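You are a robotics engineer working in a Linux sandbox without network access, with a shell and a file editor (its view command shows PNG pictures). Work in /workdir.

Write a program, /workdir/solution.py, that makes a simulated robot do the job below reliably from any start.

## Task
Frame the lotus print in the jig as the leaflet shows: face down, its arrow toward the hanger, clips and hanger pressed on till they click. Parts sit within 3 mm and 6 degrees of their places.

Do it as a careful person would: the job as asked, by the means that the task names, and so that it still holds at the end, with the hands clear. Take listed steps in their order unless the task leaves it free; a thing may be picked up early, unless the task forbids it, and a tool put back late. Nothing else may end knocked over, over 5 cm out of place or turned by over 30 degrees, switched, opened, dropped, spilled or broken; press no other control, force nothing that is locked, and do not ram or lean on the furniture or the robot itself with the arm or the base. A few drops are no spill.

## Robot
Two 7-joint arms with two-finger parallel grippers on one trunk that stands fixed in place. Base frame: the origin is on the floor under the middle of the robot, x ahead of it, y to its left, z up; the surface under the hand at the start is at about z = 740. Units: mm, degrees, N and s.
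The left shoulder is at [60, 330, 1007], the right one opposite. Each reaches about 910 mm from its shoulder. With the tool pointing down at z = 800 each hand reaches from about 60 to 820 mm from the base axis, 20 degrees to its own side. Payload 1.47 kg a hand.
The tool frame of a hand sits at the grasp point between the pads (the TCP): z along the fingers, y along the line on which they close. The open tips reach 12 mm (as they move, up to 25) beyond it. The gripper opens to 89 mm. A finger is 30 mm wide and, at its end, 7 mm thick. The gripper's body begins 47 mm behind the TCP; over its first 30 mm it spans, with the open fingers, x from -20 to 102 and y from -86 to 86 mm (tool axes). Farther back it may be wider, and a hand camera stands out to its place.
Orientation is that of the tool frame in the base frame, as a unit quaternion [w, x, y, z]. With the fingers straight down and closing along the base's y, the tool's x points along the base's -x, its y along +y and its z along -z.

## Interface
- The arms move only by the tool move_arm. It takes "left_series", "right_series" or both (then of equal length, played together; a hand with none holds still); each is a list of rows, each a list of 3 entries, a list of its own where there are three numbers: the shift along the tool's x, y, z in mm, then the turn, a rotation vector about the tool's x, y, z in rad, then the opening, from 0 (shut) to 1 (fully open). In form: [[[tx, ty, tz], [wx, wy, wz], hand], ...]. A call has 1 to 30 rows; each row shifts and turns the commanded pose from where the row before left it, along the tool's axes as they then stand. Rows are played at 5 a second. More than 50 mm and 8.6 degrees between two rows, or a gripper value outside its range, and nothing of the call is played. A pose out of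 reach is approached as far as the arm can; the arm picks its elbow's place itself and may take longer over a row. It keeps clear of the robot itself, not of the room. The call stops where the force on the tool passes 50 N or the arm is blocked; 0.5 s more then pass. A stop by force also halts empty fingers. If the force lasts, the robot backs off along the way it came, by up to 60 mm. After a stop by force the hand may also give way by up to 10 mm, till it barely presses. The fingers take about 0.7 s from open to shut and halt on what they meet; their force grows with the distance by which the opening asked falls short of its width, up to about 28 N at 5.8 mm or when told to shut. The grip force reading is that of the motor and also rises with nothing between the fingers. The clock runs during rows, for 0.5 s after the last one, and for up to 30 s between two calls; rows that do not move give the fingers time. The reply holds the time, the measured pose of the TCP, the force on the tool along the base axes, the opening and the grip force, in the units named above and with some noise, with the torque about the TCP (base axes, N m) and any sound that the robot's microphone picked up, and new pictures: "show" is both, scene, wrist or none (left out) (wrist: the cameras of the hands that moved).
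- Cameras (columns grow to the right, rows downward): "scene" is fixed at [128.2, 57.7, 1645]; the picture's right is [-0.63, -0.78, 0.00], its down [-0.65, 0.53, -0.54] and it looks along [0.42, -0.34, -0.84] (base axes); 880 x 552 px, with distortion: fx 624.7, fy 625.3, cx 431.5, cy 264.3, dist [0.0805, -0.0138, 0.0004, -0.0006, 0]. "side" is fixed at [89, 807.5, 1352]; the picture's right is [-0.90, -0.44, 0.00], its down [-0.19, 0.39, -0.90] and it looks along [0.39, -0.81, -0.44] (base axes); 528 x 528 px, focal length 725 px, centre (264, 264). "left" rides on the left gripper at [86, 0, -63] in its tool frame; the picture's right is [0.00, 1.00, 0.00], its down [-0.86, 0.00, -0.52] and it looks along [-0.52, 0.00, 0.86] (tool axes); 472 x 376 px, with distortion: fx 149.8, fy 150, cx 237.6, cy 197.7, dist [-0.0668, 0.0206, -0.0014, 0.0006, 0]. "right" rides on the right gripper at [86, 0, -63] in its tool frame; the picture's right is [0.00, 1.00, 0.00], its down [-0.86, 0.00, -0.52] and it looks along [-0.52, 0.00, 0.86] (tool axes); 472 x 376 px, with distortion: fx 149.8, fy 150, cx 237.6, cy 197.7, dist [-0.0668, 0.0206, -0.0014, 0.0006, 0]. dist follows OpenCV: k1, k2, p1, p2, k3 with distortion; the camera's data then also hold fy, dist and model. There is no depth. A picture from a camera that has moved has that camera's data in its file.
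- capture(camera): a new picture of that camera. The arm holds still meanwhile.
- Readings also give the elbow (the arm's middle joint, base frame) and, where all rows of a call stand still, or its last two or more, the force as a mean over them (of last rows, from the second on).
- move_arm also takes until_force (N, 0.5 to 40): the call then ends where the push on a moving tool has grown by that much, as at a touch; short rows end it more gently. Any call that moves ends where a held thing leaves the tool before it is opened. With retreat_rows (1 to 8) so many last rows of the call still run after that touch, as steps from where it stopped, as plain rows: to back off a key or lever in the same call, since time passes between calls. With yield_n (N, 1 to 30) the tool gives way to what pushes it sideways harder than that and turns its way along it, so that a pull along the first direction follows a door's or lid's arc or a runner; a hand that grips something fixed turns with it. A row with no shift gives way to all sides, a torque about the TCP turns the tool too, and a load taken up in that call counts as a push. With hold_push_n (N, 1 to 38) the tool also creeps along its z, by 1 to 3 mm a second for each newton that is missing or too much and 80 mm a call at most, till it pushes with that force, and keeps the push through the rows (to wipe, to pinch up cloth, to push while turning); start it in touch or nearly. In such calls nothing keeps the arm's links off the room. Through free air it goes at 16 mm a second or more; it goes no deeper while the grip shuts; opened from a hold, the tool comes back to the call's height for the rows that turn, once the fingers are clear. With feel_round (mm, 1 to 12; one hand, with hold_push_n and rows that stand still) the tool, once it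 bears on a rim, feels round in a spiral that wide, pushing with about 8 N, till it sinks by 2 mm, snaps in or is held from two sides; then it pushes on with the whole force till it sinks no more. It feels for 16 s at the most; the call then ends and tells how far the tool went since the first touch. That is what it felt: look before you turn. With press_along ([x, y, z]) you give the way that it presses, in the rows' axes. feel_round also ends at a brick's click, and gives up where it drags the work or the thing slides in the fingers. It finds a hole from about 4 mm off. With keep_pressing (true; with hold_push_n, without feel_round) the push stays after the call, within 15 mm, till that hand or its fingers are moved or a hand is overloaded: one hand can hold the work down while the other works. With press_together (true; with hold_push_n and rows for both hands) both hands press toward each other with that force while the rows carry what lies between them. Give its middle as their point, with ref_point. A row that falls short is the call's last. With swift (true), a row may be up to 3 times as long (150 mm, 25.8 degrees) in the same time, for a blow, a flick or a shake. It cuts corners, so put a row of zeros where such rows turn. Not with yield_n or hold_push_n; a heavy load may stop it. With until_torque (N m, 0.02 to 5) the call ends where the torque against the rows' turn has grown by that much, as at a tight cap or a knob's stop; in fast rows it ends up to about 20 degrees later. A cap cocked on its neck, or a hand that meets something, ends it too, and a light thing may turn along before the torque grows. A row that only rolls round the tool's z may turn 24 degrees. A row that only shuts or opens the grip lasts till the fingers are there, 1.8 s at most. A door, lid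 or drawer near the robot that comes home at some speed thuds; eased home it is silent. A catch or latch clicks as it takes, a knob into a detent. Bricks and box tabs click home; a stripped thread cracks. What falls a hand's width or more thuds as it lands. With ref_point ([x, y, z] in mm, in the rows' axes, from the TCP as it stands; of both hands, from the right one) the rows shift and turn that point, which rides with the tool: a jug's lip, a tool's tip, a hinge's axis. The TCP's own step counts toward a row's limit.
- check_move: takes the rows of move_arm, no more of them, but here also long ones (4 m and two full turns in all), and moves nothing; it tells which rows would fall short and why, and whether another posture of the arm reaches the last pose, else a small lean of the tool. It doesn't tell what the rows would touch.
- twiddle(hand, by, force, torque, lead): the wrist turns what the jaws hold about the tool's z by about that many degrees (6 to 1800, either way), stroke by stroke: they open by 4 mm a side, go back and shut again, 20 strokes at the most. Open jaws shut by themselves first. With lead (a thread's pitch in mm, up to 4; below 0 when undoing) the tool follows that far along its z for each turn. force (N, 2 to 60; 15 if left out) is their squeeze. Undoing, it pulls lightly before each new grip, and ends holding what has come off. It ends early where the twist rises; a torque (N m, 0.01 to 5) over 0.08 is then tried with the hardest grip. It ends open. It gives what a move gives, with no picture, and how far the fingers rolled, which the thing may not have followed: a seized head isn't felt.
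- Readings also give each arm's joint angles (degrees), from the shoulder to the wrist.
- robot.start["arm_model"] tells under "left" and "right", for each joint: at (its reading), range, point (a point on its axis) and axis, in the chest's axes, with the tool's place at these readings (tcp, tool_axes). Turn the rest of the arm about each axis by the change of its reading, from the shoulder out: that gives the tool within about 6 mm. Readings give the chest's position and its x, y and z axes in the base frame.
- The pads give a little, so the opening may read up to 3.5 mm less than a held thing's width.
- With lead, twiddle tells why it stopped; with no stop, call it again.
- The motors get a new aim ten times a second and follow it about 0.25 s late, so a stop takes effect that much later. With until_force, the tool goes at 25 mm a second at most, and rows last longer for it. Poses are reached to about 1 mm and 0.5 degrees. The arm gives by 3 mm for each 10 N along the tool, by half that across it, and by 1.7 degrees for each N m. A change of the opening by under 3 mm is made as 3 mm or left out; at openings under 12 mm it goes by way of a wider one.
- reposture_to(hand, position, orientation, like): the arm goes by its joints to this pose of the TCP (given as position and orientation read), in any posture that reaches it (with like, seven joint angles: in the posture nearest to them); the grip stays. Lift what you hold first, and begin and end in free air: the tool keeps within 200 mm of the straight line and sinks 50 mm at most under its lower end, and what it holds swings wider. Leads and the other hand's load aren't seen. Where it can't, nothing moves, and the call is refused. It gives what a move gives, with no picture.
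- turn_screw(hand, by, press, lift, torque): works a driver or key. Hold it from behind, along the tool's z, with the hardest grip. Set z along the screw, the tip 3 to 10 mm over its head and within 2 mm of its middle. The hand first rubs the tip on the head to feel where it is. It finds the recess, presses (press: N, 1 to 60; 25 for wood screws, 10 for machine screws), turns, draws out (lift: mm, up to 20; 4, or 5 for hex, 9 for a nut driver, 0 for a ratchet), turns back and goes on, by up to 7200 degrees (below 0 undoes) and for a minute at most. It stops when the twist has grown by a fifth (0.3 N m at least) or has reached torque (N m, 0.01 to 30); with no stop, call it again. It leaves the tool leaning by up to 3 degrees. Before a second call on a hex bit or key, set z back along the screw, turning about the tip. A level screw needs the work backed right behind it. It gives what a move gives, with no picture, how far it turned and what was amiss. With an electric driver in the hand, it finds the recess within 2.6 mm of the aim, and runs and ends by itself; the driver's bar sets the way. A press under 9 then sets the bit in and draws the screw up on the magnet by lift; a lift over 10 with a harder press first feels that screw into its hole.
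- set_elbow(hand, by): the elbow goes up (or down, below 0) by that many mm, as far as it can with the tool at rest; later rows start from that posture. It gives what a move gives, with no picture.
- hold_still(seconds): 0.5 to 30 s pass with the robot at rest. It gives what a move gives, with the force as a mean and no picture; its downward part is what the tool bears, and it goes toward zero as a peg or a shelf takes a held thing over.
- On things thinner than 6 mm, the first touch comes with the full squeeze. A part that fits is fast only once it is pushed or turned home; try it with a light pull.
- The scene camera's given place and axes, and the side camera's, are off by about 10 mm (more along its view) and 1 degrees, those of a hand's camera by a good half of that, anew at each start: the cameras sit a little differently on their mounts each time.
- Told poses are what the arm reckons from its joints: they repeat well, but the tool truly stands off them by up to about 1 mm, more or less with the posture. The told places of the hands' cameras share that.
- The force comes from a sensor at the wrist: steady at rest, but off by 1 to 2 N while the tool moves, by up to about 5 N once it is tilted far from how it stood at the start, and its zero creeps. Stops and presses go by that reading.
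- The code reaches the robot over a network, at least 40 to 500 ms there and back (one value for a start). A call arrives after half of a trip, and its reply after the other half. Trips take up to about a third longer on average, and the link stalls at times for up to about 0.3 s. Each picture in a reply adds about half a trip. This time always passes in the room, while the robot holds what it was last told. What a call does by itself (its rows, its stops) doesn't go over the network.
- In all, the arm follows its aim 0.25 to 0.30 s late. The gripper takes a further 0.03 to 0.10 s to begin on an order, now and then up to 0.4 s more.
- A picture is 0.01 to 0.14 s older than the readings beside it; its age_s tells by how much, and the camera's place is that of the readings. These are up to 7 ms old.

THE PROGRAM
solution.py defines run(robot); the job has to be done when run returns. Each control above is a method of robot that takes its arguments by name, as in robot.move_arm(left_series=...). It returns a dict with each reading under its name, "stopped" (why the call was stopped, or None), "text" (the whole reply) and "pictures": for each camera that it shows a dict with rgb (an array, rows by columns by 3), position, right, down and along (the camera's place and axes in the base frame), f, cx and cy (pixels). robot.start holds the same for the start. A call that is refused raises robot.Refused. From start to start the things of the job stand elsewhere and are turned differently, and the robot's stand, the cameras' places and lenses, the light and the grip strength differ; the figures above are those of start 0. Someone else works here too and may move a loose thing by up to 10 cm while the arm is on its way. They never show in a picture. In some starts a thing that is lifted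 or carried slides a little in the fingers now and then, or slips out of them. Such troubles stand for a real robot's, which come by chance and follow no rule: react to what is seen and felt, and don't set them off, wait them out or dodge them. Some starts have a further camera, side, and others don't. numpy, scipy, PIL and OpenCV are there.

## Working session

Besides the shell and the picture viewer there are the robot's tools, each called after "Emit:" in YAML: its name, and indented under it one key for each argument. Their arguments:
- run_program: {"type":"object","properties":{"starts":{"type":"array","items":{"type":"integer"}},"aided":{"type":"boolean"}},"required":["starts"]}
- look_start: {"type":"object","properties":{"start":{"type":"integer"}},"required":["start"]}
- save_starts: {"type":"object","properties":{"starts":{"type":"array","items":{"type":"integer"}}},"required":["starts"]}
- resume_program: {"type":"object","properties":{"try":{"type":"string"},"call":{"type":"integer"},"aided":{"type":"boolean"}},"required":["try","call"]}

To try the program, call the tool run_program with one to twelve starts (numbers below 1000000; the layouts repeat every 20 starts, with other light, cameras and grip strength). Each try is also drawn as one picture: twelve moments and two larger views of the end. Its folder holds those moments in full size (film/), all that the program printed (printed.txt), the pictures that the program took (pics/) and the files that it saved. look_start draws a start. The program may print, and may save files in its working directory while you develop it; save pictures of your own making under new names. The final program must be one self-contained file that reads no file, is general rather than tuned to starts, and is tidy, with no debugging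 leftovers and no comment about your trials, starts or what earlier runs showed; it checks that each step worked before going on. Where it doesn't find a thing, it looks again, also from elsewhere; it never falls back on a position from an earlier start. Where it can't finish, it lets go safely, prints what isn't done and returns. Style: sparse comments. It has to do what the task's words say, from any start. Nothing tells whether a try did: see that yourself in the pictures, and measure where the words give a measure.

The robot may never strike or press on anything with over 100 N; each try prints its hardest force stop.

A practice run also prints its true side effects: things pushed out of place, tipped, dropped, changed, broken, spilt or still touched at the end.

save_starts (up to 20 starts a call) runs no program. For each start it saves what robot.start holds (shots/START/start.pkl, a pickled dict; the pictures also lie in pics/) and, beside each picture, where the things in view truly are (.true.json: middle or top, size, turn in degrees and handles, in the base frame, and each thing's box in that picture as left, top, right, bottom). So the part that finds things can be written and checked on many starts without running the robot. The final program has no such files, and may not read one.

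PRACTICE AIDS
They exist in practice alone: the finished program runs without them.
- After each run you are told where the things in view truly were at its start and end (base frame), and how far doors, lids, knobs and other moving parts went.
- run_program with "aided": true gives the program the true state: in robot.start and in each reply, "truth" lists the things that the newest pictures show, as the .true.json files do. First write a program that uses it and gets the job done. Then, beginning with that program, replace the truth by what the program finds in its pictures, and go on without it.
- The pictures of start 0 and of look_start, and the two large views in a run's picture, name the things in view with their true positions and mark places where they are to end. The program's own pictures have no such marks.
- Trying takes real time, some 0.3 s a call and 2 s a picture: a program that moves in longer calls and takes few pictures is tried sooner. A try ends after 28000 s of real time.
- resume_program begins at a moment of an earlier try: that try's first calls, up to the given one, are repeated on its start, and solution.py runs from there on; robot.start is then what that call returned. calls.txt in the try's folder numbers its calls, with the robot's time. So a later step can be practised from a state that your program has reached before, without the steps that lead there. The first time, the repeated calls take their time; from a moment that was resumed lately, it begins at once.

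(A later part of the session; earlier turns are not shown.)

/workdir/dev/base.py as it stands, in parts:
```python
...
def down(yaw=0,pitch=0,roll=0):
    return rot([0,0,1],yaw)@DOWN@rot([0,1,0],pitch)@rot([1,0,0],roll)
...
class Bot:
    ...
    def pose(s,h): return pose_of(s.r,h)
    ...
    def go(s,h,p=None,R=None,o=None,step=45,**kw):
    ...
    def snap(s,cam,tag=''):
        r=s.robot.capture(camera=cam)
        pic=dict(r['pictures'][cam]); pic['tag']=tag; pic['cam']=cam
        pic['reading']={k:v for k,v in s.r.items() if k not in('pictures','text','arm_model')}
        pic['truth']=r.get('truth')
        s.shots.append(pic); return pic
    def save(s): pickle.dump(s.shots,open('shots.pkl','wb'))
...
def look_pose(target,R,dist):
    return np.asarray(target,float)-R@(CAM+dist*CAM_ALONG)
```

View /workdir/v/a.png

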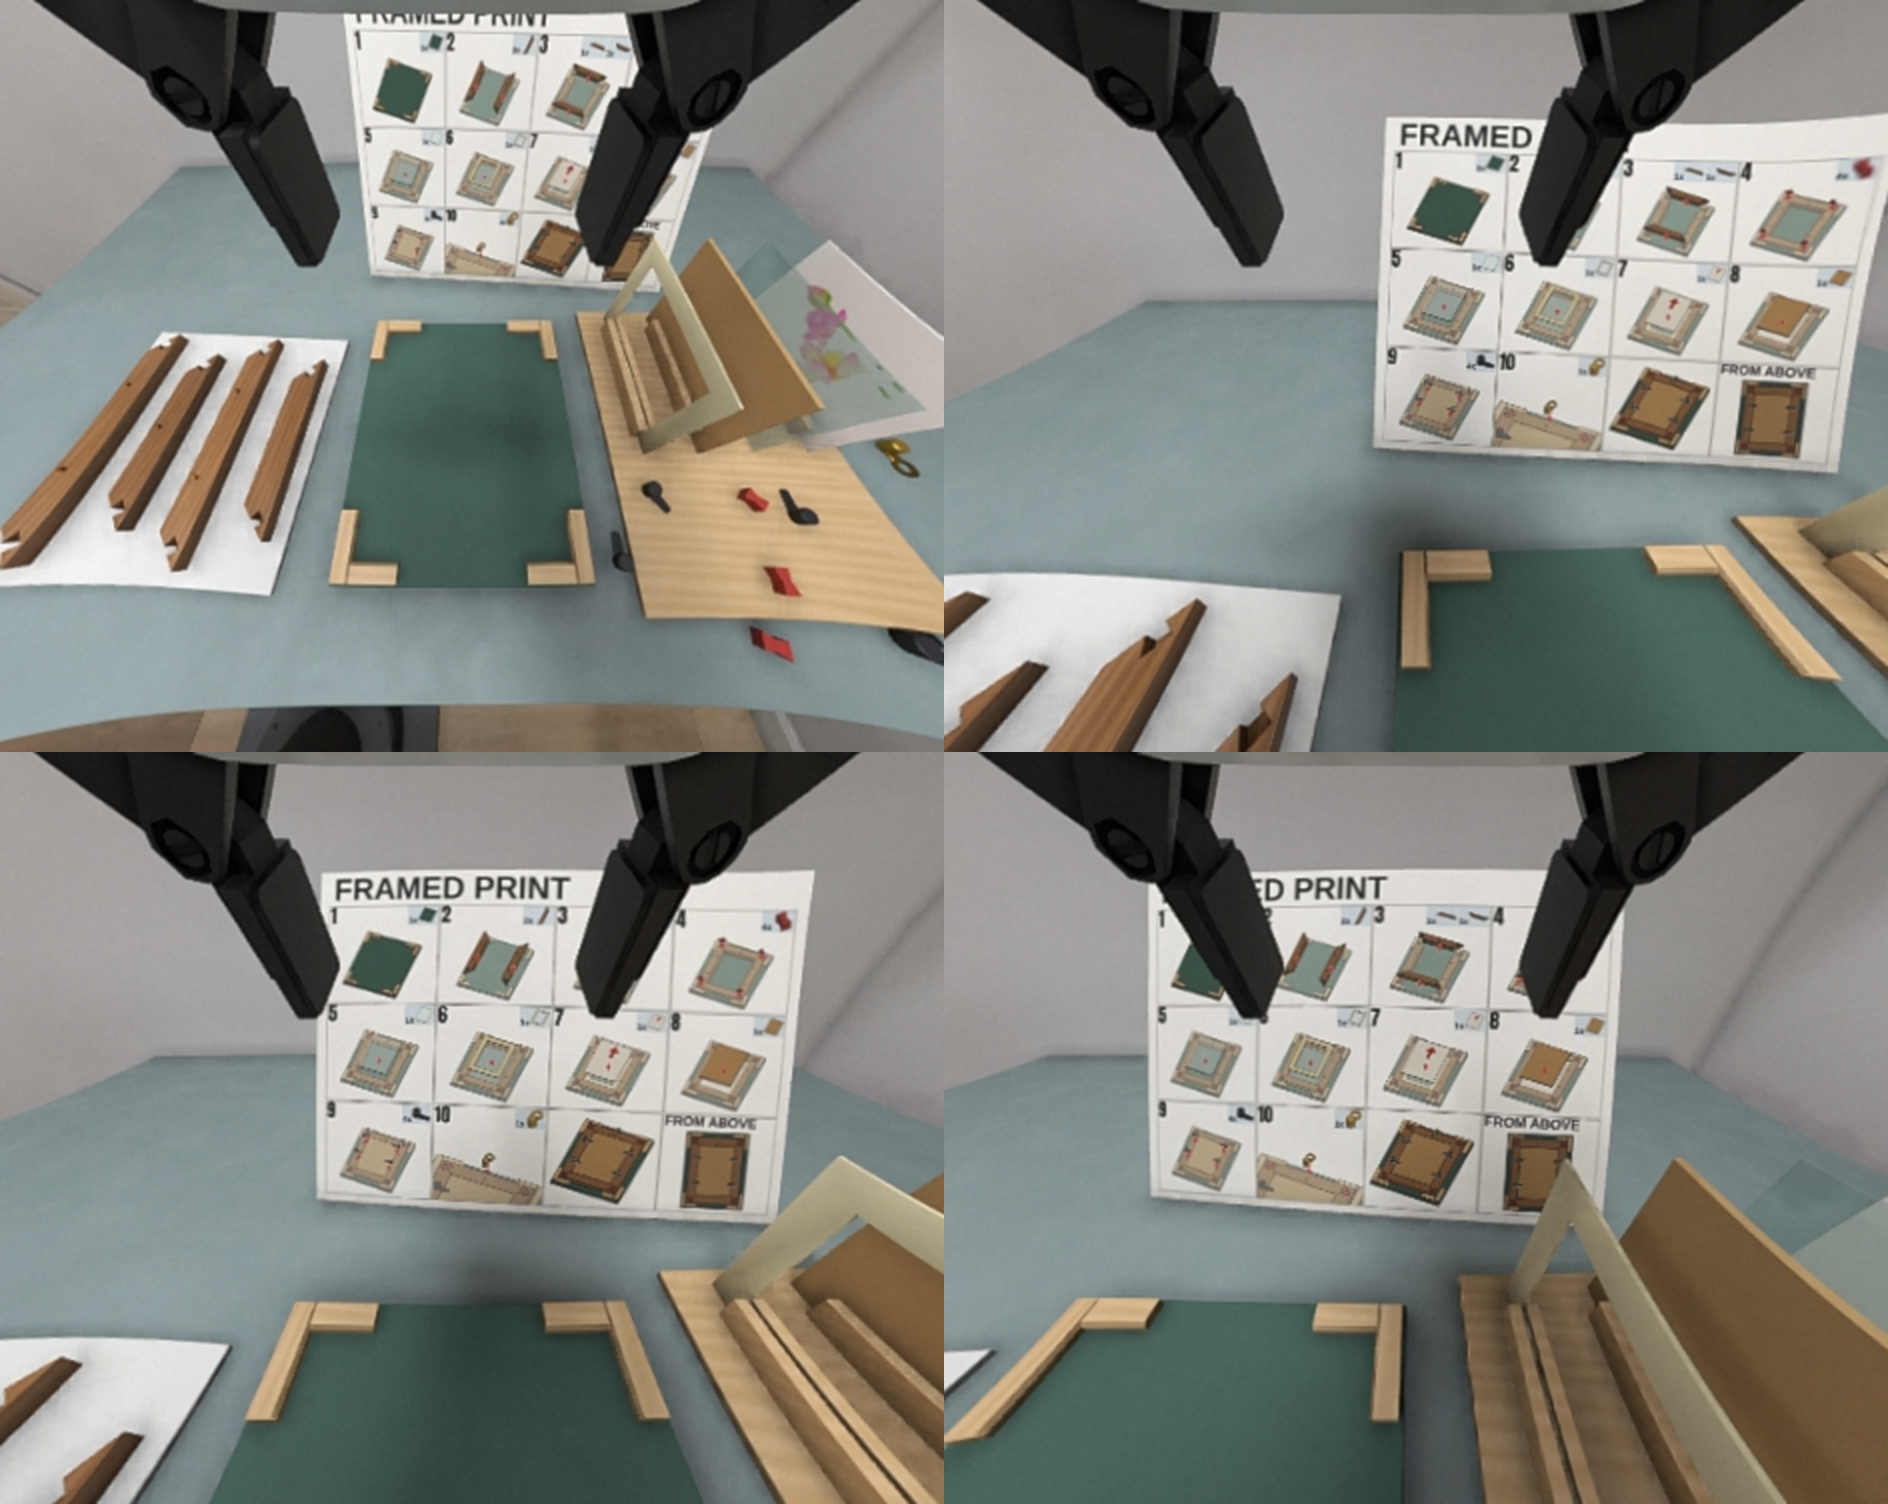

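```bash
cd /workdir; cat >> dev/base.py <<'EOF'
class Cam:
    def __init__(s,pic):
        s.p=np.array(pic['position'],float); R=np.array([pic['right'],pic['down'],pic['along']],float).T
        u,_,vt=np.linalg.svd(R); s.R=u@vt
        s.K=np.array([[pic['f'],0,pic['cx']],[0,pic.get('fy',pic['f']),pic['cy']],[0,0,1]]); s.D=np.array(pic.get('dist',np.zeros(5)),float)
        s.rgb=pic.get('rgb')
    def project(s,P):
        q=(np.asarray(P,float)-s.p)@s.R; x=q[...,0]/q[...,2]; y=q[...,1]/q[...,2]; r2=x*x+y*y
        k1,k2,p1,p2,k3=s.D; g=1+r2*(k1+r2*(k2+r2*k3))
        return np.stack([(x*g+2*p1*x*y+p2*(r2+2*x*x))*s.K[0,0]+s.K[0,2],(y*g+p1*(r2+2*y*y)+2*p2*x*y)*s.K[1,1]+s.K[1,2]],-1)
    def rays(s,uv):
        uv=np.asarray(uv,float).reshape(-1,1,2)
        n=cv2.undistortPointsIter(uv,s.K,s.D,None,None,(3,40,1e-9)).reshape(-1,2)
        d=np.c_[n,np.ones(len(n))]@s.R.T; return d/np.linalg.norm(d,axis=1,keepdims=True)
    def on_plane(s,uv,z):
        d=s.rays(uv); return s.p+d*((z-s.p[2])/d[:,2])[:,None]
def triangulate(obs):
    A=np.zeros((3,3));b=np.zeros(3)
    for c,uv in obs:
        d=c.rays(uv)[0]; M=np.eye(3)-np.outer(d,d); A+=M; b+=M@c.p
    return np.linalg.solve(A,b)
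EOF
python3 -c "
import sys; sys.path.insert(0,'dev')
from base import *
print(cv2.__version__, np.__version__)
S=pickle.load(open('runs/002_start1/shots.pkl','rb'))
C=[Cam(s) for s in S if s['cam']=='right']
f=lambda u,v:(471.5-(u%944)/2,375.5-(v%752)/2)
print(triangulate([(C[1],f(1375,445)),(C[2],f(318,1197)),(C[3],f(1150,1196))]))
print(triangulate([(C[1],f(1838,472)),(C[2],f(777,1222))]))
print(triangulate([(C[1],f(1386,117)),(C[2],f(322,872)),(C[3],f(1149,872))]))
print(triangulate([(C[3],f(1623,872)),(C[2],f(813,870))]))
print(C[0].on_plane(f(893,447),748))
print(S[0]['truth'])
"
```

```text
4.12.0 2.3.5
[ 738.64879694 -148.08948946  758.39885222]
[ 712.61825347 -570.5060557   750.53733016]
[ 893.49574277 -157.45113669 1016.06728099]
[ 857.79749894 -573.29349513 1013.12830376]
[[ 490.15400577 -748.38503724  748.        ]]
[{'name': 'green framing jig', 'centre': [508.0, -290.0, 750.0], 'size': [223.0, 274.0, 20.0], 'yaw': -90.0, 'tilt': 0, 'foot_top_z': [740.0, 760.0]}, {'name': 'long frame bar', 'centre': [506.0, 93.0, 756.0], 'size': [236.0, 34.0, 21.0], 'yaw': -3.0, 'tilt': 0, 'foot_top_z': [746.0, 767.0]}, {'name': 'pinned short frame bar', 'centre': [502.0, 27.0, 756.0], 'size': [185.0, 34.0, 21.0], 'yaw': -3.0, 'tilt': 0, 'foot_top_z': [746.0, 767.0]}, {'name': 'long frame bar', 'centre': [498.0, -39.0, 756.0], 'size': [236.0, 34.0, 21.0], 'yaw': -3.0, 'tilt': 0, 'foot_top_z': [746.0, 767.0]}, {'name': 'plain short frame bar', 'centre': [495.0, -105.0, 754.0], 'size': [185.0, 34.0, 16.0], 'yaw': -3.0, 'tilt': 0, 'foot_top_z': [746.0, 762.0]}, {'name': 'clear pane', 'centre': [568.0, -597.0, 812.0], 'size': [127.0, 178.0, 3.0], 'yaw': 90.0, 'tilt': 92, 'foot_top_z': [748.0, 875.0]}, {'name': 'cream window mount', 'centre': [568.0, -477.0, 811.0], 'size': [127.0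, 178.0, 2.0], 'yaw': 90.0, 'tilt': 92, 'foot_top_z': [748.0, 875.0]}, {'name': 'lotus print', 'centre': [568.0, -657.0, 811.0], 'size': [127.0, 178.0, 2.0], 'yaw': 90.0, 'tilt': 92, 'foot_top_z': [748.0, 875.0]}, {'name': 'brown backing board', 'centre': [568.0, -535.0, 811.0], 'size': [127.0, 178.0, 4.0], 'yaw': 174.0, 'tilt': 90, 'foot_top_z': [748.0, 875.0]}, {'name': 'red dovetail key', 'centre': [434.0, -566.0, 754.0], 'size': [18.0, 12.0, 12.0], 'yaw': 43.0, 'tilt': 0, 'foot_top_z': [748.0, 760.0]}, {'name': 'red dovetail key', 'centre': [527.0, -619.0, 754.0], 'size': [18.0, 12.0, 12.0], 'yaw': -1.0, 'tilt': 0, 'foot_top_z': [748.0, 760.0]}, {'name': 'red dovetail key', 'centre': [373.0, -559.0, 754.0], 'size': [18.0, 12.0, 12.0], 'yaw': 0.0, 'tilt': 0, 'foot_top_z': [748.0, 760.0]}, {'name': 'red dovetail key', 'centre': [334.0, -534.0, 746.0], 'size': [18.0, 12.0, 12.0], 'yaw': -109.0, 'tilt': 0, 'foot_top_z': [740.0, 752.0]}, {'name': 'black frame clip', 'centre': [396.0, -431.0, 747.0], 'size': [14.0, 31.0, 14.0], 'yaw': -90.0, 'tilt': 0, 'foot_top_z': [740.0, 754.0]}, {'name': 'black frame clip', 'centre': [438.0, -475.0, 755.0], 'size': [14.0, 31.0, 14.0], 'yaw': 126.0, 'tilt': 0, 'foot_top_z': [748.0, 762.0]}, {'name': 'black frame clip', 'centre': [342.0, -647.0, 747.0], 'size': [14.0, 31.0, 14.0], 'yaw': -172.0, 'tilt': 0, 'foot_top_z': [740.0, 754.0]}]
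```

```bash
cd /workdir; cat > dev/e1.py <<'EOF'
def run(robot):
    b=Bot(robot)
    b.go('left',[400,300,1000],down(0))
    b.go('right',[500,-290,1000],down(0))
    A=np.array([738.6,-148,758.4]);B=np.array([712.6,-570.5,750.5]);C=np.array([893.5,-157.5,1016]);D=np.array([858,-573.3,1013])
    A[2]=754;A[0]=736;B[2]=752
    def P(u,v): return (A*(1-u)+B*u)*(1-v)+(C*(1-u)+D*u)*v
    R=down(-4,-29)
    for v,us in ((0.70,(0.38,0.62,0.85)),(0.43,(0.85,0.62,0.38,0.15)),(0.16,(0.15,0.38,0.62,0.85))):
        for u in us:
            p=look_pose(P(u,v),R,124)
            if v<0.2 and u>0.7:
                R=down(-4,-12); b.go('right',b.pose('right')[0]+[-20,0,110]); p=look_pose(P(u,v),R,150)
                p[2]=max(p[2],900)
            b.go('right',p,R); b.snap('right','leaf')
    b.go('right',[520,-290,960],down(0))
    for p,yaw in (([430,-520,800],0),([390,-540,790],0),([396,-431,790],0),([440,-475,785],40)):
        b.go('right',[p[0],p[1],850] if p[0]<420 else [400,p[1],960],down(yaw)); b.go('right',p); b.snap('right','parts')
    b.go('right',[400,-480,960],down(0))
    b.go('right',[430,-750,960],down(0))
    b.go('right',[505,-750,790],down(0)); b.snap('right','hanger')
    b.go('right',[430,-750,960],down(0))
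    b.go('right',[440,-200,960],down(0))
    for p,yaw in (([430,-105,790],0),([440,-39,790],0),([500,27,790],0),([500,-39,790],70),([410,-70,790],70),([430,-220,790],0),([430,-220,790],45)):
        b.go('right',p,down(yaw)); b.snap('right','bars')
    b.go('right',[480,-290,800],down(0))
    for o in (1,0.75,0.5,0.3,0.15,0):
        b.go('right',[480,-290,790],down(0),o=o)
        b.go('right',[480,-290,750],step=2.0,until_force=3)
        print(b.r['text'].split('\n')[0:2], b.r['right_position'])
        r=robot.hold_still(seconds=0.6); print(r['right_position'],r['right_ft_force'],r['right_grip_width']); b.r=r
        b.snap('right','touch')
    b.go('right',[480,-290,900],down(0),o=1)
    b.save()
EOF
cat dev/base.py dev/e1.py > solution.py
```

```text
(no output)
```

Emit:
run_program:
  starts: [1]
  aided: true

```text
start 1: the program ran to its end; ended at 111 s after 84 calls; force stops 0; side effects: none; picture: runs/003_start1/film.png
truly, at the start (base frame, mm): green framing jig middle [508.0, -290.0, 750.0], turned -90.0 degrees; long frame bar middle [506.0, 93.0, 756.0], turned -3.0 degrees; pinned short frame bar middle [502.0, 27.0, 756.0], turned -3.0 degrees; long frame bar middle [498.0, -39.0, 756.0], turned -3.0 degrees; plain short frame bar middle [495.0, -105.0, 754.0], turned -3.0 degrees; clear pane middle [568.0, -597.0, 812.0], turned 90.0 degrees; cream window mount middle [568.0, -477.0, 811.0], turned 90.0 degrees; lotus print middle [568.0, -657.0, 811.0], turned 90.0 degrees; brown backing board middle [568.0, -535.0, 811.0], turned 174.0 degrees; red dovetail key middle [434.0, -566.0, 754.0], turned 43.0 degrees; red dovetail key middle [527.0, -619.0, 754.0], turned -1.0 degrees; red dovetail key middle [373.0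, -559.0, 754.0], turned 0.0 degrees; red dovetail key middle [334.0, -534.0, 746.0], turned -109.0 degrees; black frame clip middle [396.0, -431.0, 747.0], turned -90.0 degrees; black frame clip middle [438.0, -475.0, 755.0], turned 126.0 degrees; black frame clip middle [342.0, -647.0, 747.0], turned -172.0 degrees
truly, at the end (base frame, mm): green framing jig middle [508.0, -290.0, 750.0], turned -90.0 degrees; long frame bar middle [506.0, 93.0, 756.0], turned -3.0 degrees; pinned short frame bar middle [502.0, 27.0, 756.0], turned -3.0 degrees; long frame bar middle [498.0, -39.0, 756.0], turned -3.0 degrees; plain short frame bar middle [495.0, -105.0, 754.0], turned -3.0 degrees; clear pane middle [565.0, -602.0, 812.0], turned 92.0 degrees; cream window mount middle [561.0, -483.0, 811.0], turned 92.0 degrees; lotus print middle [567.0, -658.0, 811.0], turned -88.0 degrees; brown backing board middle [565.0, -540.0, 811.0], turned -146.0 degrees; red dovetail key middle [430.0, -575.0, 754.0], turned 45.0 degrees; red dovetail key middle [525.0, -625.0, 754.0], turned 1.0 degrees; red dovetail key middle [369.0, -571.0, 754.0], turned 2.0 degrees; red dovetail key middle [334.0, -534.0, 746.0], turned -109.0 degrees; black frame clip middle [396.0, -431.0, 747.0], turned -90.0 degrees; black frame clip middle [431.0, -485.0, 755.0], turned 128.0 degrees; black frame clip middle [340.0, -648.0, 747.0], turned -174.0 degrees
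 0.2, 0.5] 66.7
go right [ 480. -290.  790.] err [-0.1  0.1 -0.1] [ 0.   -0.23  0.34] t 89.3 w 44.1 [-94.5, -90.8, 85.0, 131.8, 87.4, 94.2, 133.4] [0.2, 0.2, 0.0]
stopped stopped in row 9 (right hand): the force on the tool changed by as much as was asked; the commanded pose now lies on the row's line, as far along as the tool got
go right [ 480. -290.  750.] err [ 0.1 -0.4 25.9] [0.11 0.11 0.  ] t 91.8 w 44.1 [-94.4, -91.0, 87.2, 131.9, 89.0, 92.8, 133.4] [0.0, -0.1, 0.7]
['time_s: 91.8', 'left_position: [399.6, 299.3, 999.9]'] [480.1, -290.4, 775.9]
[480.1, -290.4, 775.9] [-0.2, -0.1, 0.4] 44.1
go right [ 480. -290.  790.] err [0.6 0.  0.1] [-0.34  0.23 -0.23] t 94.8 w 26.7 [-94.6, -90.1, 85.2, 131.3, 86.6, 93.6, 134.2] [0.5, -0.1, 0.0]
stopped stopped in row 9 (right hand): the force on the tool changed by as much as was asked; the commanded pose now lies on the row's line, as far along as the tool got
go right [ 480. -290.  750.] err [ 0.4  0.2 27.6] [0. 0. 0.] t 97.2 w 27.3 [-94.4, -90.4, 87.1, 131.5, 88.1, 92.3, 134.3] [-0.4, 0.0, 0.5]
['time_s: 97.2', 'left_position: [399.6, 299.3, 999.9]'] [480.4, -289.8, 777.6]
[480.5, -289.7, 777.6] [-0.1, 0.1, 0.2] 26.7
go right [ 480. -290.  790.] err [-0.6 -0.8  0.1] [ 0.   -0.23 -0.34] t 99.7 w 12.8 [-94.4, -89.4, 85.5, 131.9, 86.7, 92.9, 133.9] [0.1, 0.1, 0.3]
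stopped stopped in row 9 (right hand): the force on the tool changed by as much as was asked; the commanded pose now lies on the row's line, as far along as the tool got
go right [ 480. -290.  750.] err [-0.4 -0.5 27.3] [0.11 0.11 0.11] t 102.2 w 13.3 [-94.4, -89.6, 87.4, 131.9, 88.1, 91.7, 133.9] [0.2, -0.1, 0.6]
['time_s: 102.2', 'left_position: [399.6, 299.3, 999.9]'] [479.6, -290.5, 777.3]
[479.6, -290.5, 777.3] [0.2, 0.0, 0.3] 12.8
go right [ 480. -290.  790.] err [0.2 0.1 0.3] [ 0.   -0.11  0.34] t 105.2 w 0.0 [-94.4, -88.7, 85.6, 131.7, 86.2, 92.3, 133.6] [0.2, 0.2, 0.0]
stopped stopped in row 10 (right hand): the force on the tool changed by as much as was asked; the commanded pose now lies on the row's line, as far along as the tool got
go right [ 480. -290.  750.] err [ 0.3  0.4 26.5] [0. 0. 0.] t 107.9 w 0.0 [-94.3, -89.0, 87.8, 131.8, 87.8, 91.0, 133.6] [0.3, -0.2, 0.8]
['time_s: 107.9', 'left_position: [399.6, 299.3, 999.9]'] [480.3, -289.6, 776.5]
[480.3, -289.6, 776.6] [0.1, 0.1, 0.5] 0.0
go right [ 480. -290.  900.] err [ 0.1 -0.7  0.3] [ 0.    0.11 -0.11] t 111.0 w 88.7 [-96.5, -82.1, 71.2, 126.3, 72.2, 100.2, 134.4] [-0.1, -0.1, 0.3]
```

```bash
cd /workdir; cut -c1-200 runs/003_start1/printed.txt | head -52; cat > dev/mont.py <<'EOF'
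import sys,pickle,numpy as np,cv2
def montage(ims,cols,out):
    h=max(i.shape[0] for i in ims); w=max(i.shape[1] for i in ims); rows=(len(ims)+cols-1)//cols
    W=np.zeros((rows*h,cols*w,3),np.uint8)
    for k,i in enumerate(ims): W[k//cols*h:k//cols*h+i.shape[0],k%cols*w:k%cols*w+i.shape[1]]=i
    cv2.imwrite(out,W[...,::-1])
def crop(rgb,box,s,flip=True):
    x0,y0,x1,y1=box; a=rgb[y0:y1,x0:x1]
    a=cv2.resize(a,None,fx=s,fy=s,interpolation=cv2.INTER_CUBIC)
    return np.ascontiguousarray(a[::-1,::-1]) if flip else a
EOF
python3 -c "
import sys; sys.path.insert(0,'dev')
from mont import *
S=pickle.load(open('runs/003_start1/shots.pkl','rb'))
L=[s for s in S if s['tag']=='leaf']
montage([crop(s['rgb'],(168,135,308,260),3.2) for s in L],4,'v/a.png')
"
```

```text
go left [ 400.  300. 1000.] err [-0.9 -0.4 -0.4] [-0.11  0.    0.  ] t 2.3 w 88.7 [11.5, -26.7, -5.5, 136.9, -2.6, 69.7, -172.5] [0.1, -0.3, -0.2]
go right [ 500. -290. 1000.] err [-0.2  0.   0.2] [0.23 0.   0.  ] t 4.3 w 88.7 [-57.1, -12.8, 57.6, 118.3, 11.7, 69.0, 175.7] [-0.1, -0.3, 0.1]
go right [ 832.4 -313.3  984.7] err [ 0.12 -1.2   0.16] [-0.24  0.27 -0.09] t 6.7 w 88.7 [-149.4, -54.9, 124.4, 60.8, 49.6, 54.8, 165.5] [-0.1, -0.1, 0.5]
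go right [ 824.7 -413.6  984.1] err [ 0.46  0.67 -0.29] [-0.07 -0.46  0.08] t 8.4 w 88.7 [-156.7, -53.4, 124.8, 63.5, 54.3, 54.5, 154.3] [0.3, 0.1, -0.1]
go right [ 817.4 -509.7  983.5] err [0.89 0.87 0.83] [0.06 0.15 0.11] t 10.8 w 88.7 [-169.2, -55.3, 127.6, 56.8, 55.9, 58.6, 148.0] [0.0, 0.1, 0.1]
go right [ 777.7 -508.6  913. ] err [-0.26 -0.66 -0.36] [0.18 0.14 0.14] t 13.0 w 88.7 [-161.8, -49.8, 130.6, 79.0, 59.2, 45.3, 137.4] [0.1, 0.0, 0.0]
go right [ 784.2 -412.1  913.5] err [-0.04 -0.57 -0.92] [-0.3   0.05 -0.34] t 15.4 w 88.7 [-149.6, -48.8, 128.1, 83.6, 56.6, 41.3, 146.5] [-0.2, 0.1, 0.1]
go right [ 791.1 -311.4  914.1] err [-0.7  -0.38 -0.1 ] [-0.14 -0.1  -0.06] t 17.0 w 88.7 [-139.8, -50.3, 126.2, 83.1, 53.4, 40.4, 157.6] [0.2, -0.1, 0.1]
go right [ 797.7 -214.9  914.7] err [0.02 0.51 0.84] [0.17 0.03 0.14] t 19.4 w 88.7 [-133.1, -55.3, 123.3, 76.8, 52.1, 43.4, 168.8] [0.2, 0.1, -0.1]
go right [ 755.6 -212.6  844. ] err [0.96 0.41 0.44] [0.17 0.03 0.14] t 21.6 w 88.7 [-128.0, -53.7, 128.1, 91.2, 57.3, 31.2, 162.6] [-0.1, 0.1, 0.1]
go right [ 749.8 -309.5  843.5] err [-0.92  0.54 -0.26] [ 0.   -0.1  -0.14] t 23.9 w 88.7 [-136.4, -48.7, 131.1, 96.5, 61.0, 28.8, 149.0] [0.0, 0.0, 0.1]
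go right [ 743.7 -410.7  842.9] err [-0.04 -0.12  0.96] [-0.11 -0.1  -0.17] t 25.7 w 88.7 [-147.7, -46.7, 133.6, 96.5, 64.5, 30.4, 136.1] [0.2, -0.1, -0.2]
go right [ 723.7 -410.8  953.9] err [-0.1  0.4 -0.6] [0. 0. 0.] t 27.4 w 88.7 [-138.4, -36.0, 121.1, 99.3, 52.0, 38.9, 144.7] [-0.1, 0.0, 0.1]
go right [ 734.4 -507.4  900. ] err [ 0.74  0.16 -0.2 ] [-0.06  0.06  0.19] t 28.9 w 88.7 [-163.9, -52.1, 127.8, 71.6, 47.0, 64.5, 146.5] [0.5, 0.1, 0.1]
go right [ 520. -290.  960.] err [ 0.1 -1.9  1.1] [ 0.34  0.   -0.23] t 32.1 w 88.7 [-88.6, -27.0, 83.2, 117.7, 29.3, 68.5, 162.4] [0.1, -0.1, 0.3]
go right [ 400. -520.  960.] err [ 0.1 -0.3  0.9] [0.   0.11 0.11] t 34.0 w 88.7 [-86.9, -24.9, 51.9, 132.5, 21.4, 65.2, 132.8] [-0.1, 0.0, 0.7]
go right [ 430. -520.  800.] err [ 1.5 -0.6  0.7] [-0.11  0.23  0.11] t 35.6 w 88.7 [-88.7, 15.3, 60.4, 138.5, -23.1, 36.3, 169.7] [0.6, 0.2, 0.4]
go right [ 390. -540.  850.] err [-0.8  0.3 -1. ] [ 0.   -0.34 -0.23] t 37.0 w 88.7 [-96.5, -9.8, 64.2, 143.1, 13.5, 41.7, 137.4] [0.3, 0.1, 0.3]
go right [ 390. -540.  790.] err [ 0.1 -0.1  0.2] [0.12 0.23 0.  ] t 38.2 w 88.7 [-96.9, 10.9, 62.5, 144.7, -18.5, 31.5, 161.3] [0.1, -0.1, 0.5]
go right [ 396. -431.  850.] err [-0.9  0.4 -0.4] [-0.23 -0.11  0.11] t 40.7 w 88.7 [-78.2, -24.7, 62.8, 149.7, 30.7, 46.4, 139.9] [0.1, -0.1, 0.0]
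go right [ 396. -431.  790.] err [ 0.3  0.  -0.5] [ 0.   -0.11  0.  ] t 42.7 w 88.7 [-96.7, -9.9, 83.1, 152.9, 19.9, 29.6, 148.8] [-0.1, 0.1, 0.2]
go right [ 400. -475.  960.] err [-0.1 -0.3  0.5] [ 0.19 -0.18  0.24] t 44.7 w 88.7 [-71.9, -26.8, 43.5, 136.5, 20.2, 65.0, 99.4] [0.3, -0.3, 0.3]
go right [ 440. -475.  785.] err [0.  2.9 0.7] [-1.09 -0.03  0.36] t 46.4 w 88.7 [-75.2, 13.0, 53.0, 142.0, -21.5, 31.3, 135.0] [-1.3, 5.4, 3.4]
go right [ 400. -480.  960.] err [ 0.5 -5.2 -0.8] [ 0.69  0.34 -0.57] t 48.6 w 88.7 [-80.2, -27.7, 49.3, 134.9, 23.1, 66.5, 136.2] [0.1, 0.1, 0.3]
go right [ 430. -750.  960.] err [ 1.1 -0.8 -1.4] [ 0.46 -0.23  0.46] t 50.5 w 88.7 [-88.3, 24.9, 48.0, 94.6, -18.9, 69.4, 143.4] [0.5, 0.1, 0.1]
go right [ 505. -750.  790.] err [-1.3 -0.6  0.2] [-0.23  0.23 -0.46] t 52.3 w 88.7 [-72.8, 46.3, 38.0, 90.1, -33.2, 55.3, 156.4] [0.2, 0.1, 0.4]
go right [ 430. -750.  960.] err [-0.2  0.6 -0.7] [ 0.11 -0.23  0.23] t 54.3 w 88.7 [-89.3, 24.5, 49.1, 95.4, -19.4, 69.1, 144.1] [0.0, -0.2, -0.3]
go right [ 440. -200.  960.] err [ 1.6 -0.5 -0.6] [-0.11  0.23  0.  ] t 58.4 w 88.7 [-62.0, -40.7, 67.5, 128.3, 38.7, 74.2, 167.0] [0.3, 0.0, 0.2]
go right [ 430. -105.  790.] err [-0.3 -0.9  0. ] [-0.11  0.23  0.  ] t 60.2 w 88.7 [-72.7, -48.5, 101.2, 131.4, 61.2, 57.0, 169.0] [0.4, -0.1, 0.2]
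go right [440. -39. 790.] err [ 0.2  0.4 -0.6] [ 0.11 -0.23 -0.11] t 61.8 w 88.7 [-73.5, -56.0, 103.1, 121.3, 64.9, 63.0, 175.3] [-0.1, 0.0, 0.3]
go right [500.  27. 790.] err [-13.6 -14.9   0.3] [-0.11 -0.34  0.11] t 63.3 w 88.7 [-80.5, -91.2, 84.9, 104.0, 89.9, 95.0, 175.4] [-0.1, 0.0, 0.1]
go right [500. -39. 790.] err [-0.7  0.   0.4] [ 0.03  0.16 -0.11] t 66.9 w 88.7 [-82.9, -90.9, 85.1, 108.6, 89.4, 95.1, 98.6] [-0.1, 0.1, -0.1]
go right [410. -70. 790.] err [-0.2 -0.6  0. ] [ 0.09  0.07 -0.11] t 68.5 w 88.7 [-65.7, -92.2, 84.5, 128.8, 88.4, 95.8, 95.6] [0.0, 0.1, 0.3]
go right [ 430. -220.  790.] err [ 0.7  1.1 -0.5] [0.23 0.   0.  ] t 71.3 w 88.7 [-78.2, -92.6, 84.2, 138.6, 87.7, 96.0, 143.2] [0.2, 0.3, 0.1]
go right [ 430. -220.  790.] err [ 0.  -0.2  0.1] [-0.19  0.17  0.39] t 73.5 w 88.7 [-78.0, -92.1, 84.3, 138.7, 87.0, 95.3, 97.9] [0.0, 0.4, 0.1]
go right [ 480. -290.  800.] err [0.1 0.6 0.9] [ 0.    0.11 -0.34] t 75.7 w 88.7 [-94.8, -91.0, 83.2, 131.2, 86.2, 95.9, 134.1] [0.3, 0.2, 0.1]
go right [ 480. -290.  790.] err [-0.4 -0.3 -0.4] [-0.11  0.    0.23] t 76.6 w 88.7 [-94.6, -91.4, 84.9, 131.7, 87.6, 94.7, 133.5] [0.2, 0.1, 0.3]
stopped stopped in row 15 (right hand): the force on the tool changed by as much as was asked; the commanded pose now lies on the row's line, as far along as the tool got
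go right [ 480. -290.  750.] err [-0.4 -0.4 14.6] [0.11 0.   0.  ] t 80.3 w 88.7 [-94.4, -92.7, 88.4, 131.9, 90.9, 93.0, 133.5] [-0.2, -0.3, 0.9]
['time_s: 80.3', 'left_position: [399.6, 299.3, 999.9]'] [479.6, -290.4, 764.6]
[479.6, -290.3, 764.6] [-0.1, -0.4, 0.8] 88.7
go right [ 480. -290.  790.] err [-0.1  0.2 -0.1] [ 0.11 -0.23 -0.34] t 83.3 w 66.7 [-94.4, -90.9, 85.0, 131.8, 87.5, 94.2, 134.0] [0.3, 0.1, 0.0]
stopped stopped in row 12 (right hand): the force on the tool changed by as much as was asked; the commanded pose now lies on the row's line, as far along as the tool got
go right [ 480. -290.  750.] err [-0.2  0.  21.7] [-0.   -0.    0.11] t 86.3 w 66.7 [-94.3, -92.0, 87.5, 132.0, 90.0, 93.2, 133.9] [0.0, 0.4, 0.5]
['time_s: 86.3', 'left_position: [399.6, 299.3, 999.9]'] [479.8, -290.0, 771.7]
[479.8, -290.0, 771.7] [-0.2, 0.2, 0.5] 66.7
go right [ 480. -290.  790.] err [-0.1  0.1 -0.1] [ 0.   -0.23  0.34] t 89.3 w 44.1 [-94.5, -90.8, 85.0, 131.8, 87.4, 94.2, 133.4] [0.2, 0.2, 0.0]
stopped stopped in row 9 (right hand): the force on the tool changed by as much as was asked; the commanded pose now lies on the row's line, as far along as the tool got
go right [ 480. -290.  750.] err [ 0.1 -0.4 25.9] [0.11 0.11 0.  ] t 91.8 w 44.1 [-94.4, -91.0, 87.2, 131.9, 89.0, 92.8, 133.4] [0.0, -0.1, 0.7]
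['time_s: 91.8', 'left_position: [399.6, 299.3, 999.9]'] [480.1, -290.4, 775.9]
[480.1, -290.4, 775.9] [-0.2, -0.1, 0.4] 44.1
go right [ 480. -290.  790.] err [0.6 0.  0.1] [-0.34  0.23 -0.23] t 94.8 w 26.7 [-94.6, -90.1, 85.2, 131.3, 86.6, 93.6, 134.2] [0.5, -0.1, 0.0]
```

View /workdir/v/a.png

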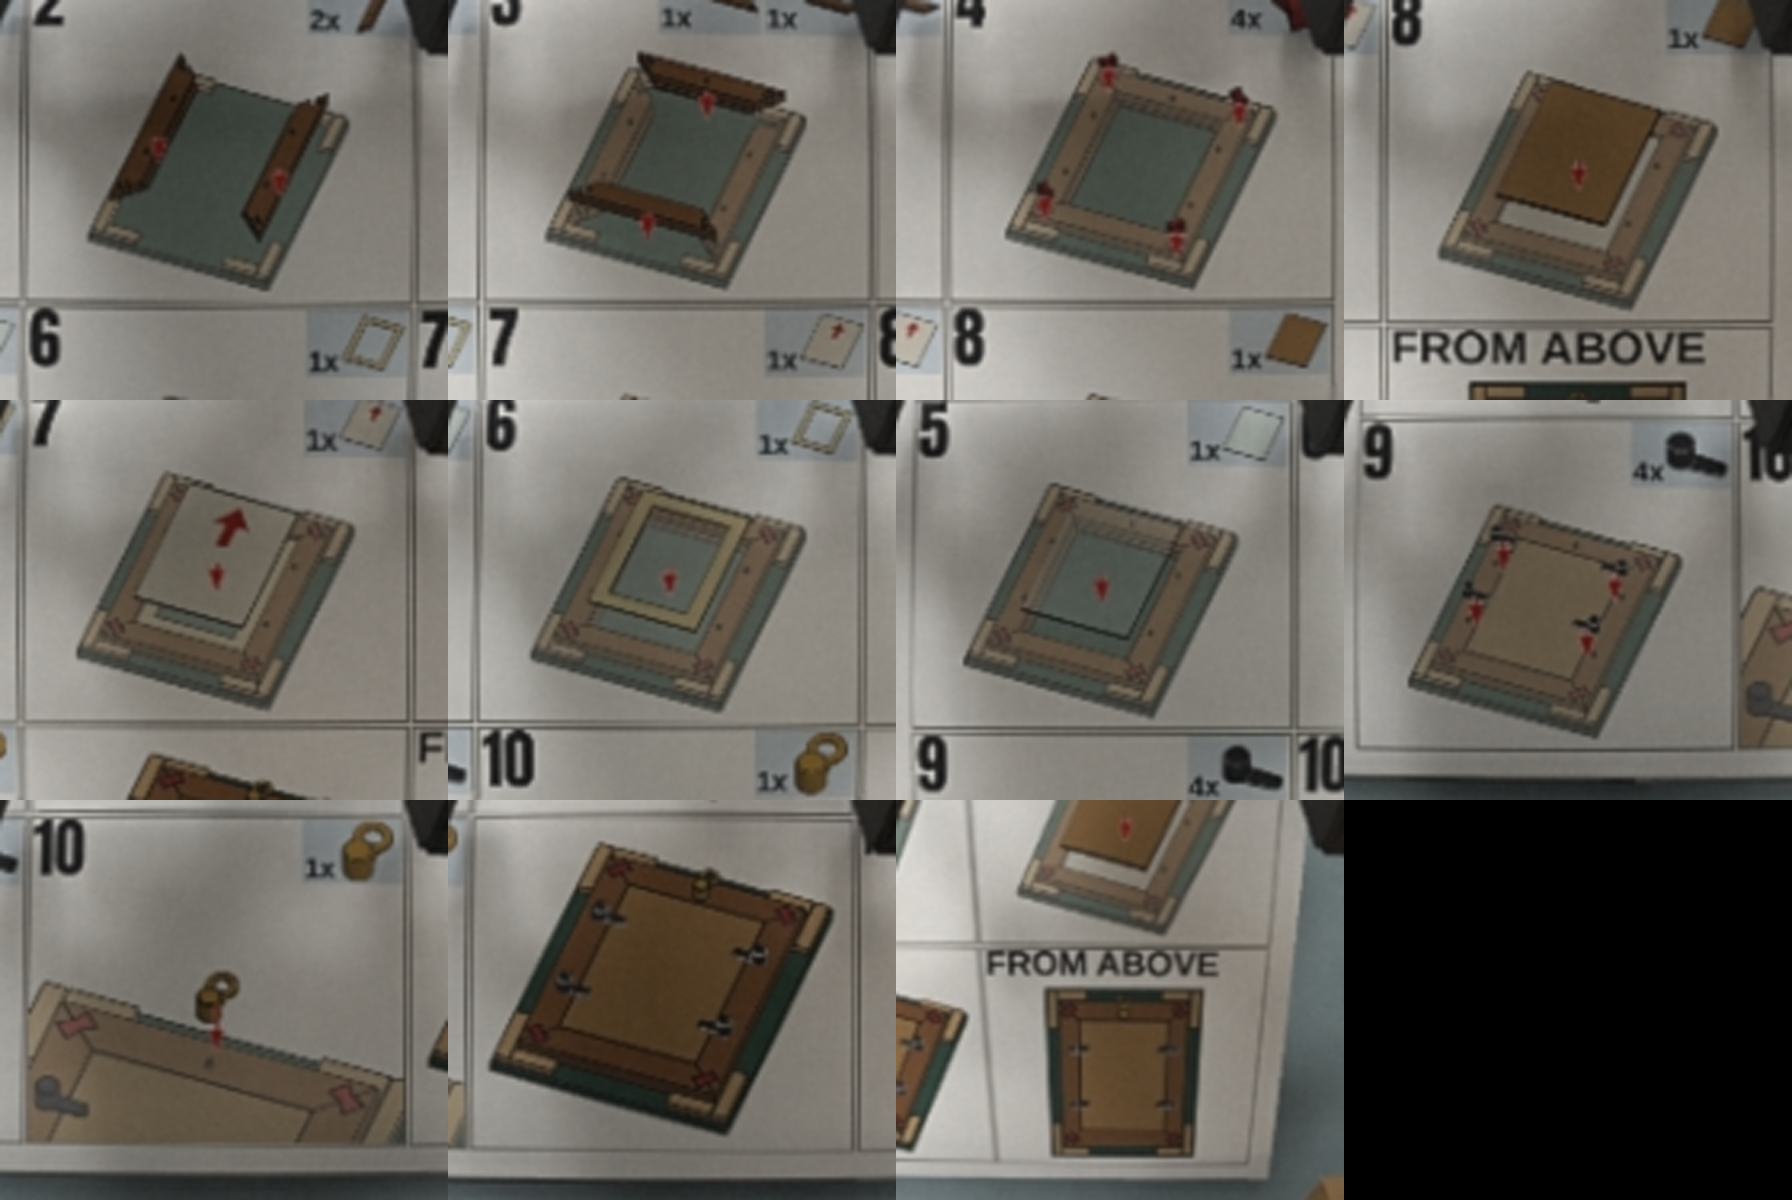

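```bash
cd /workdir; python3 -c "
import sys; sys.path.insert(0,'dev')
from mont import *
S=pickle.load(open('runs/003_start1/shots.pkl','rb'))
L=[s for s in S if s['tag'] in('parts','hanger')]
montage([crop(s['rgb'],(100,60,380,270),2.2) for s in L],3,'v/a.png')
L=[s for s in S if s['tag'] in('bars',)]
montage([crop(s['rgb'],(80,20,400,270),1.9) for s in L[:6]],3,'v/b.png')
"
```

```text
(no output)
```

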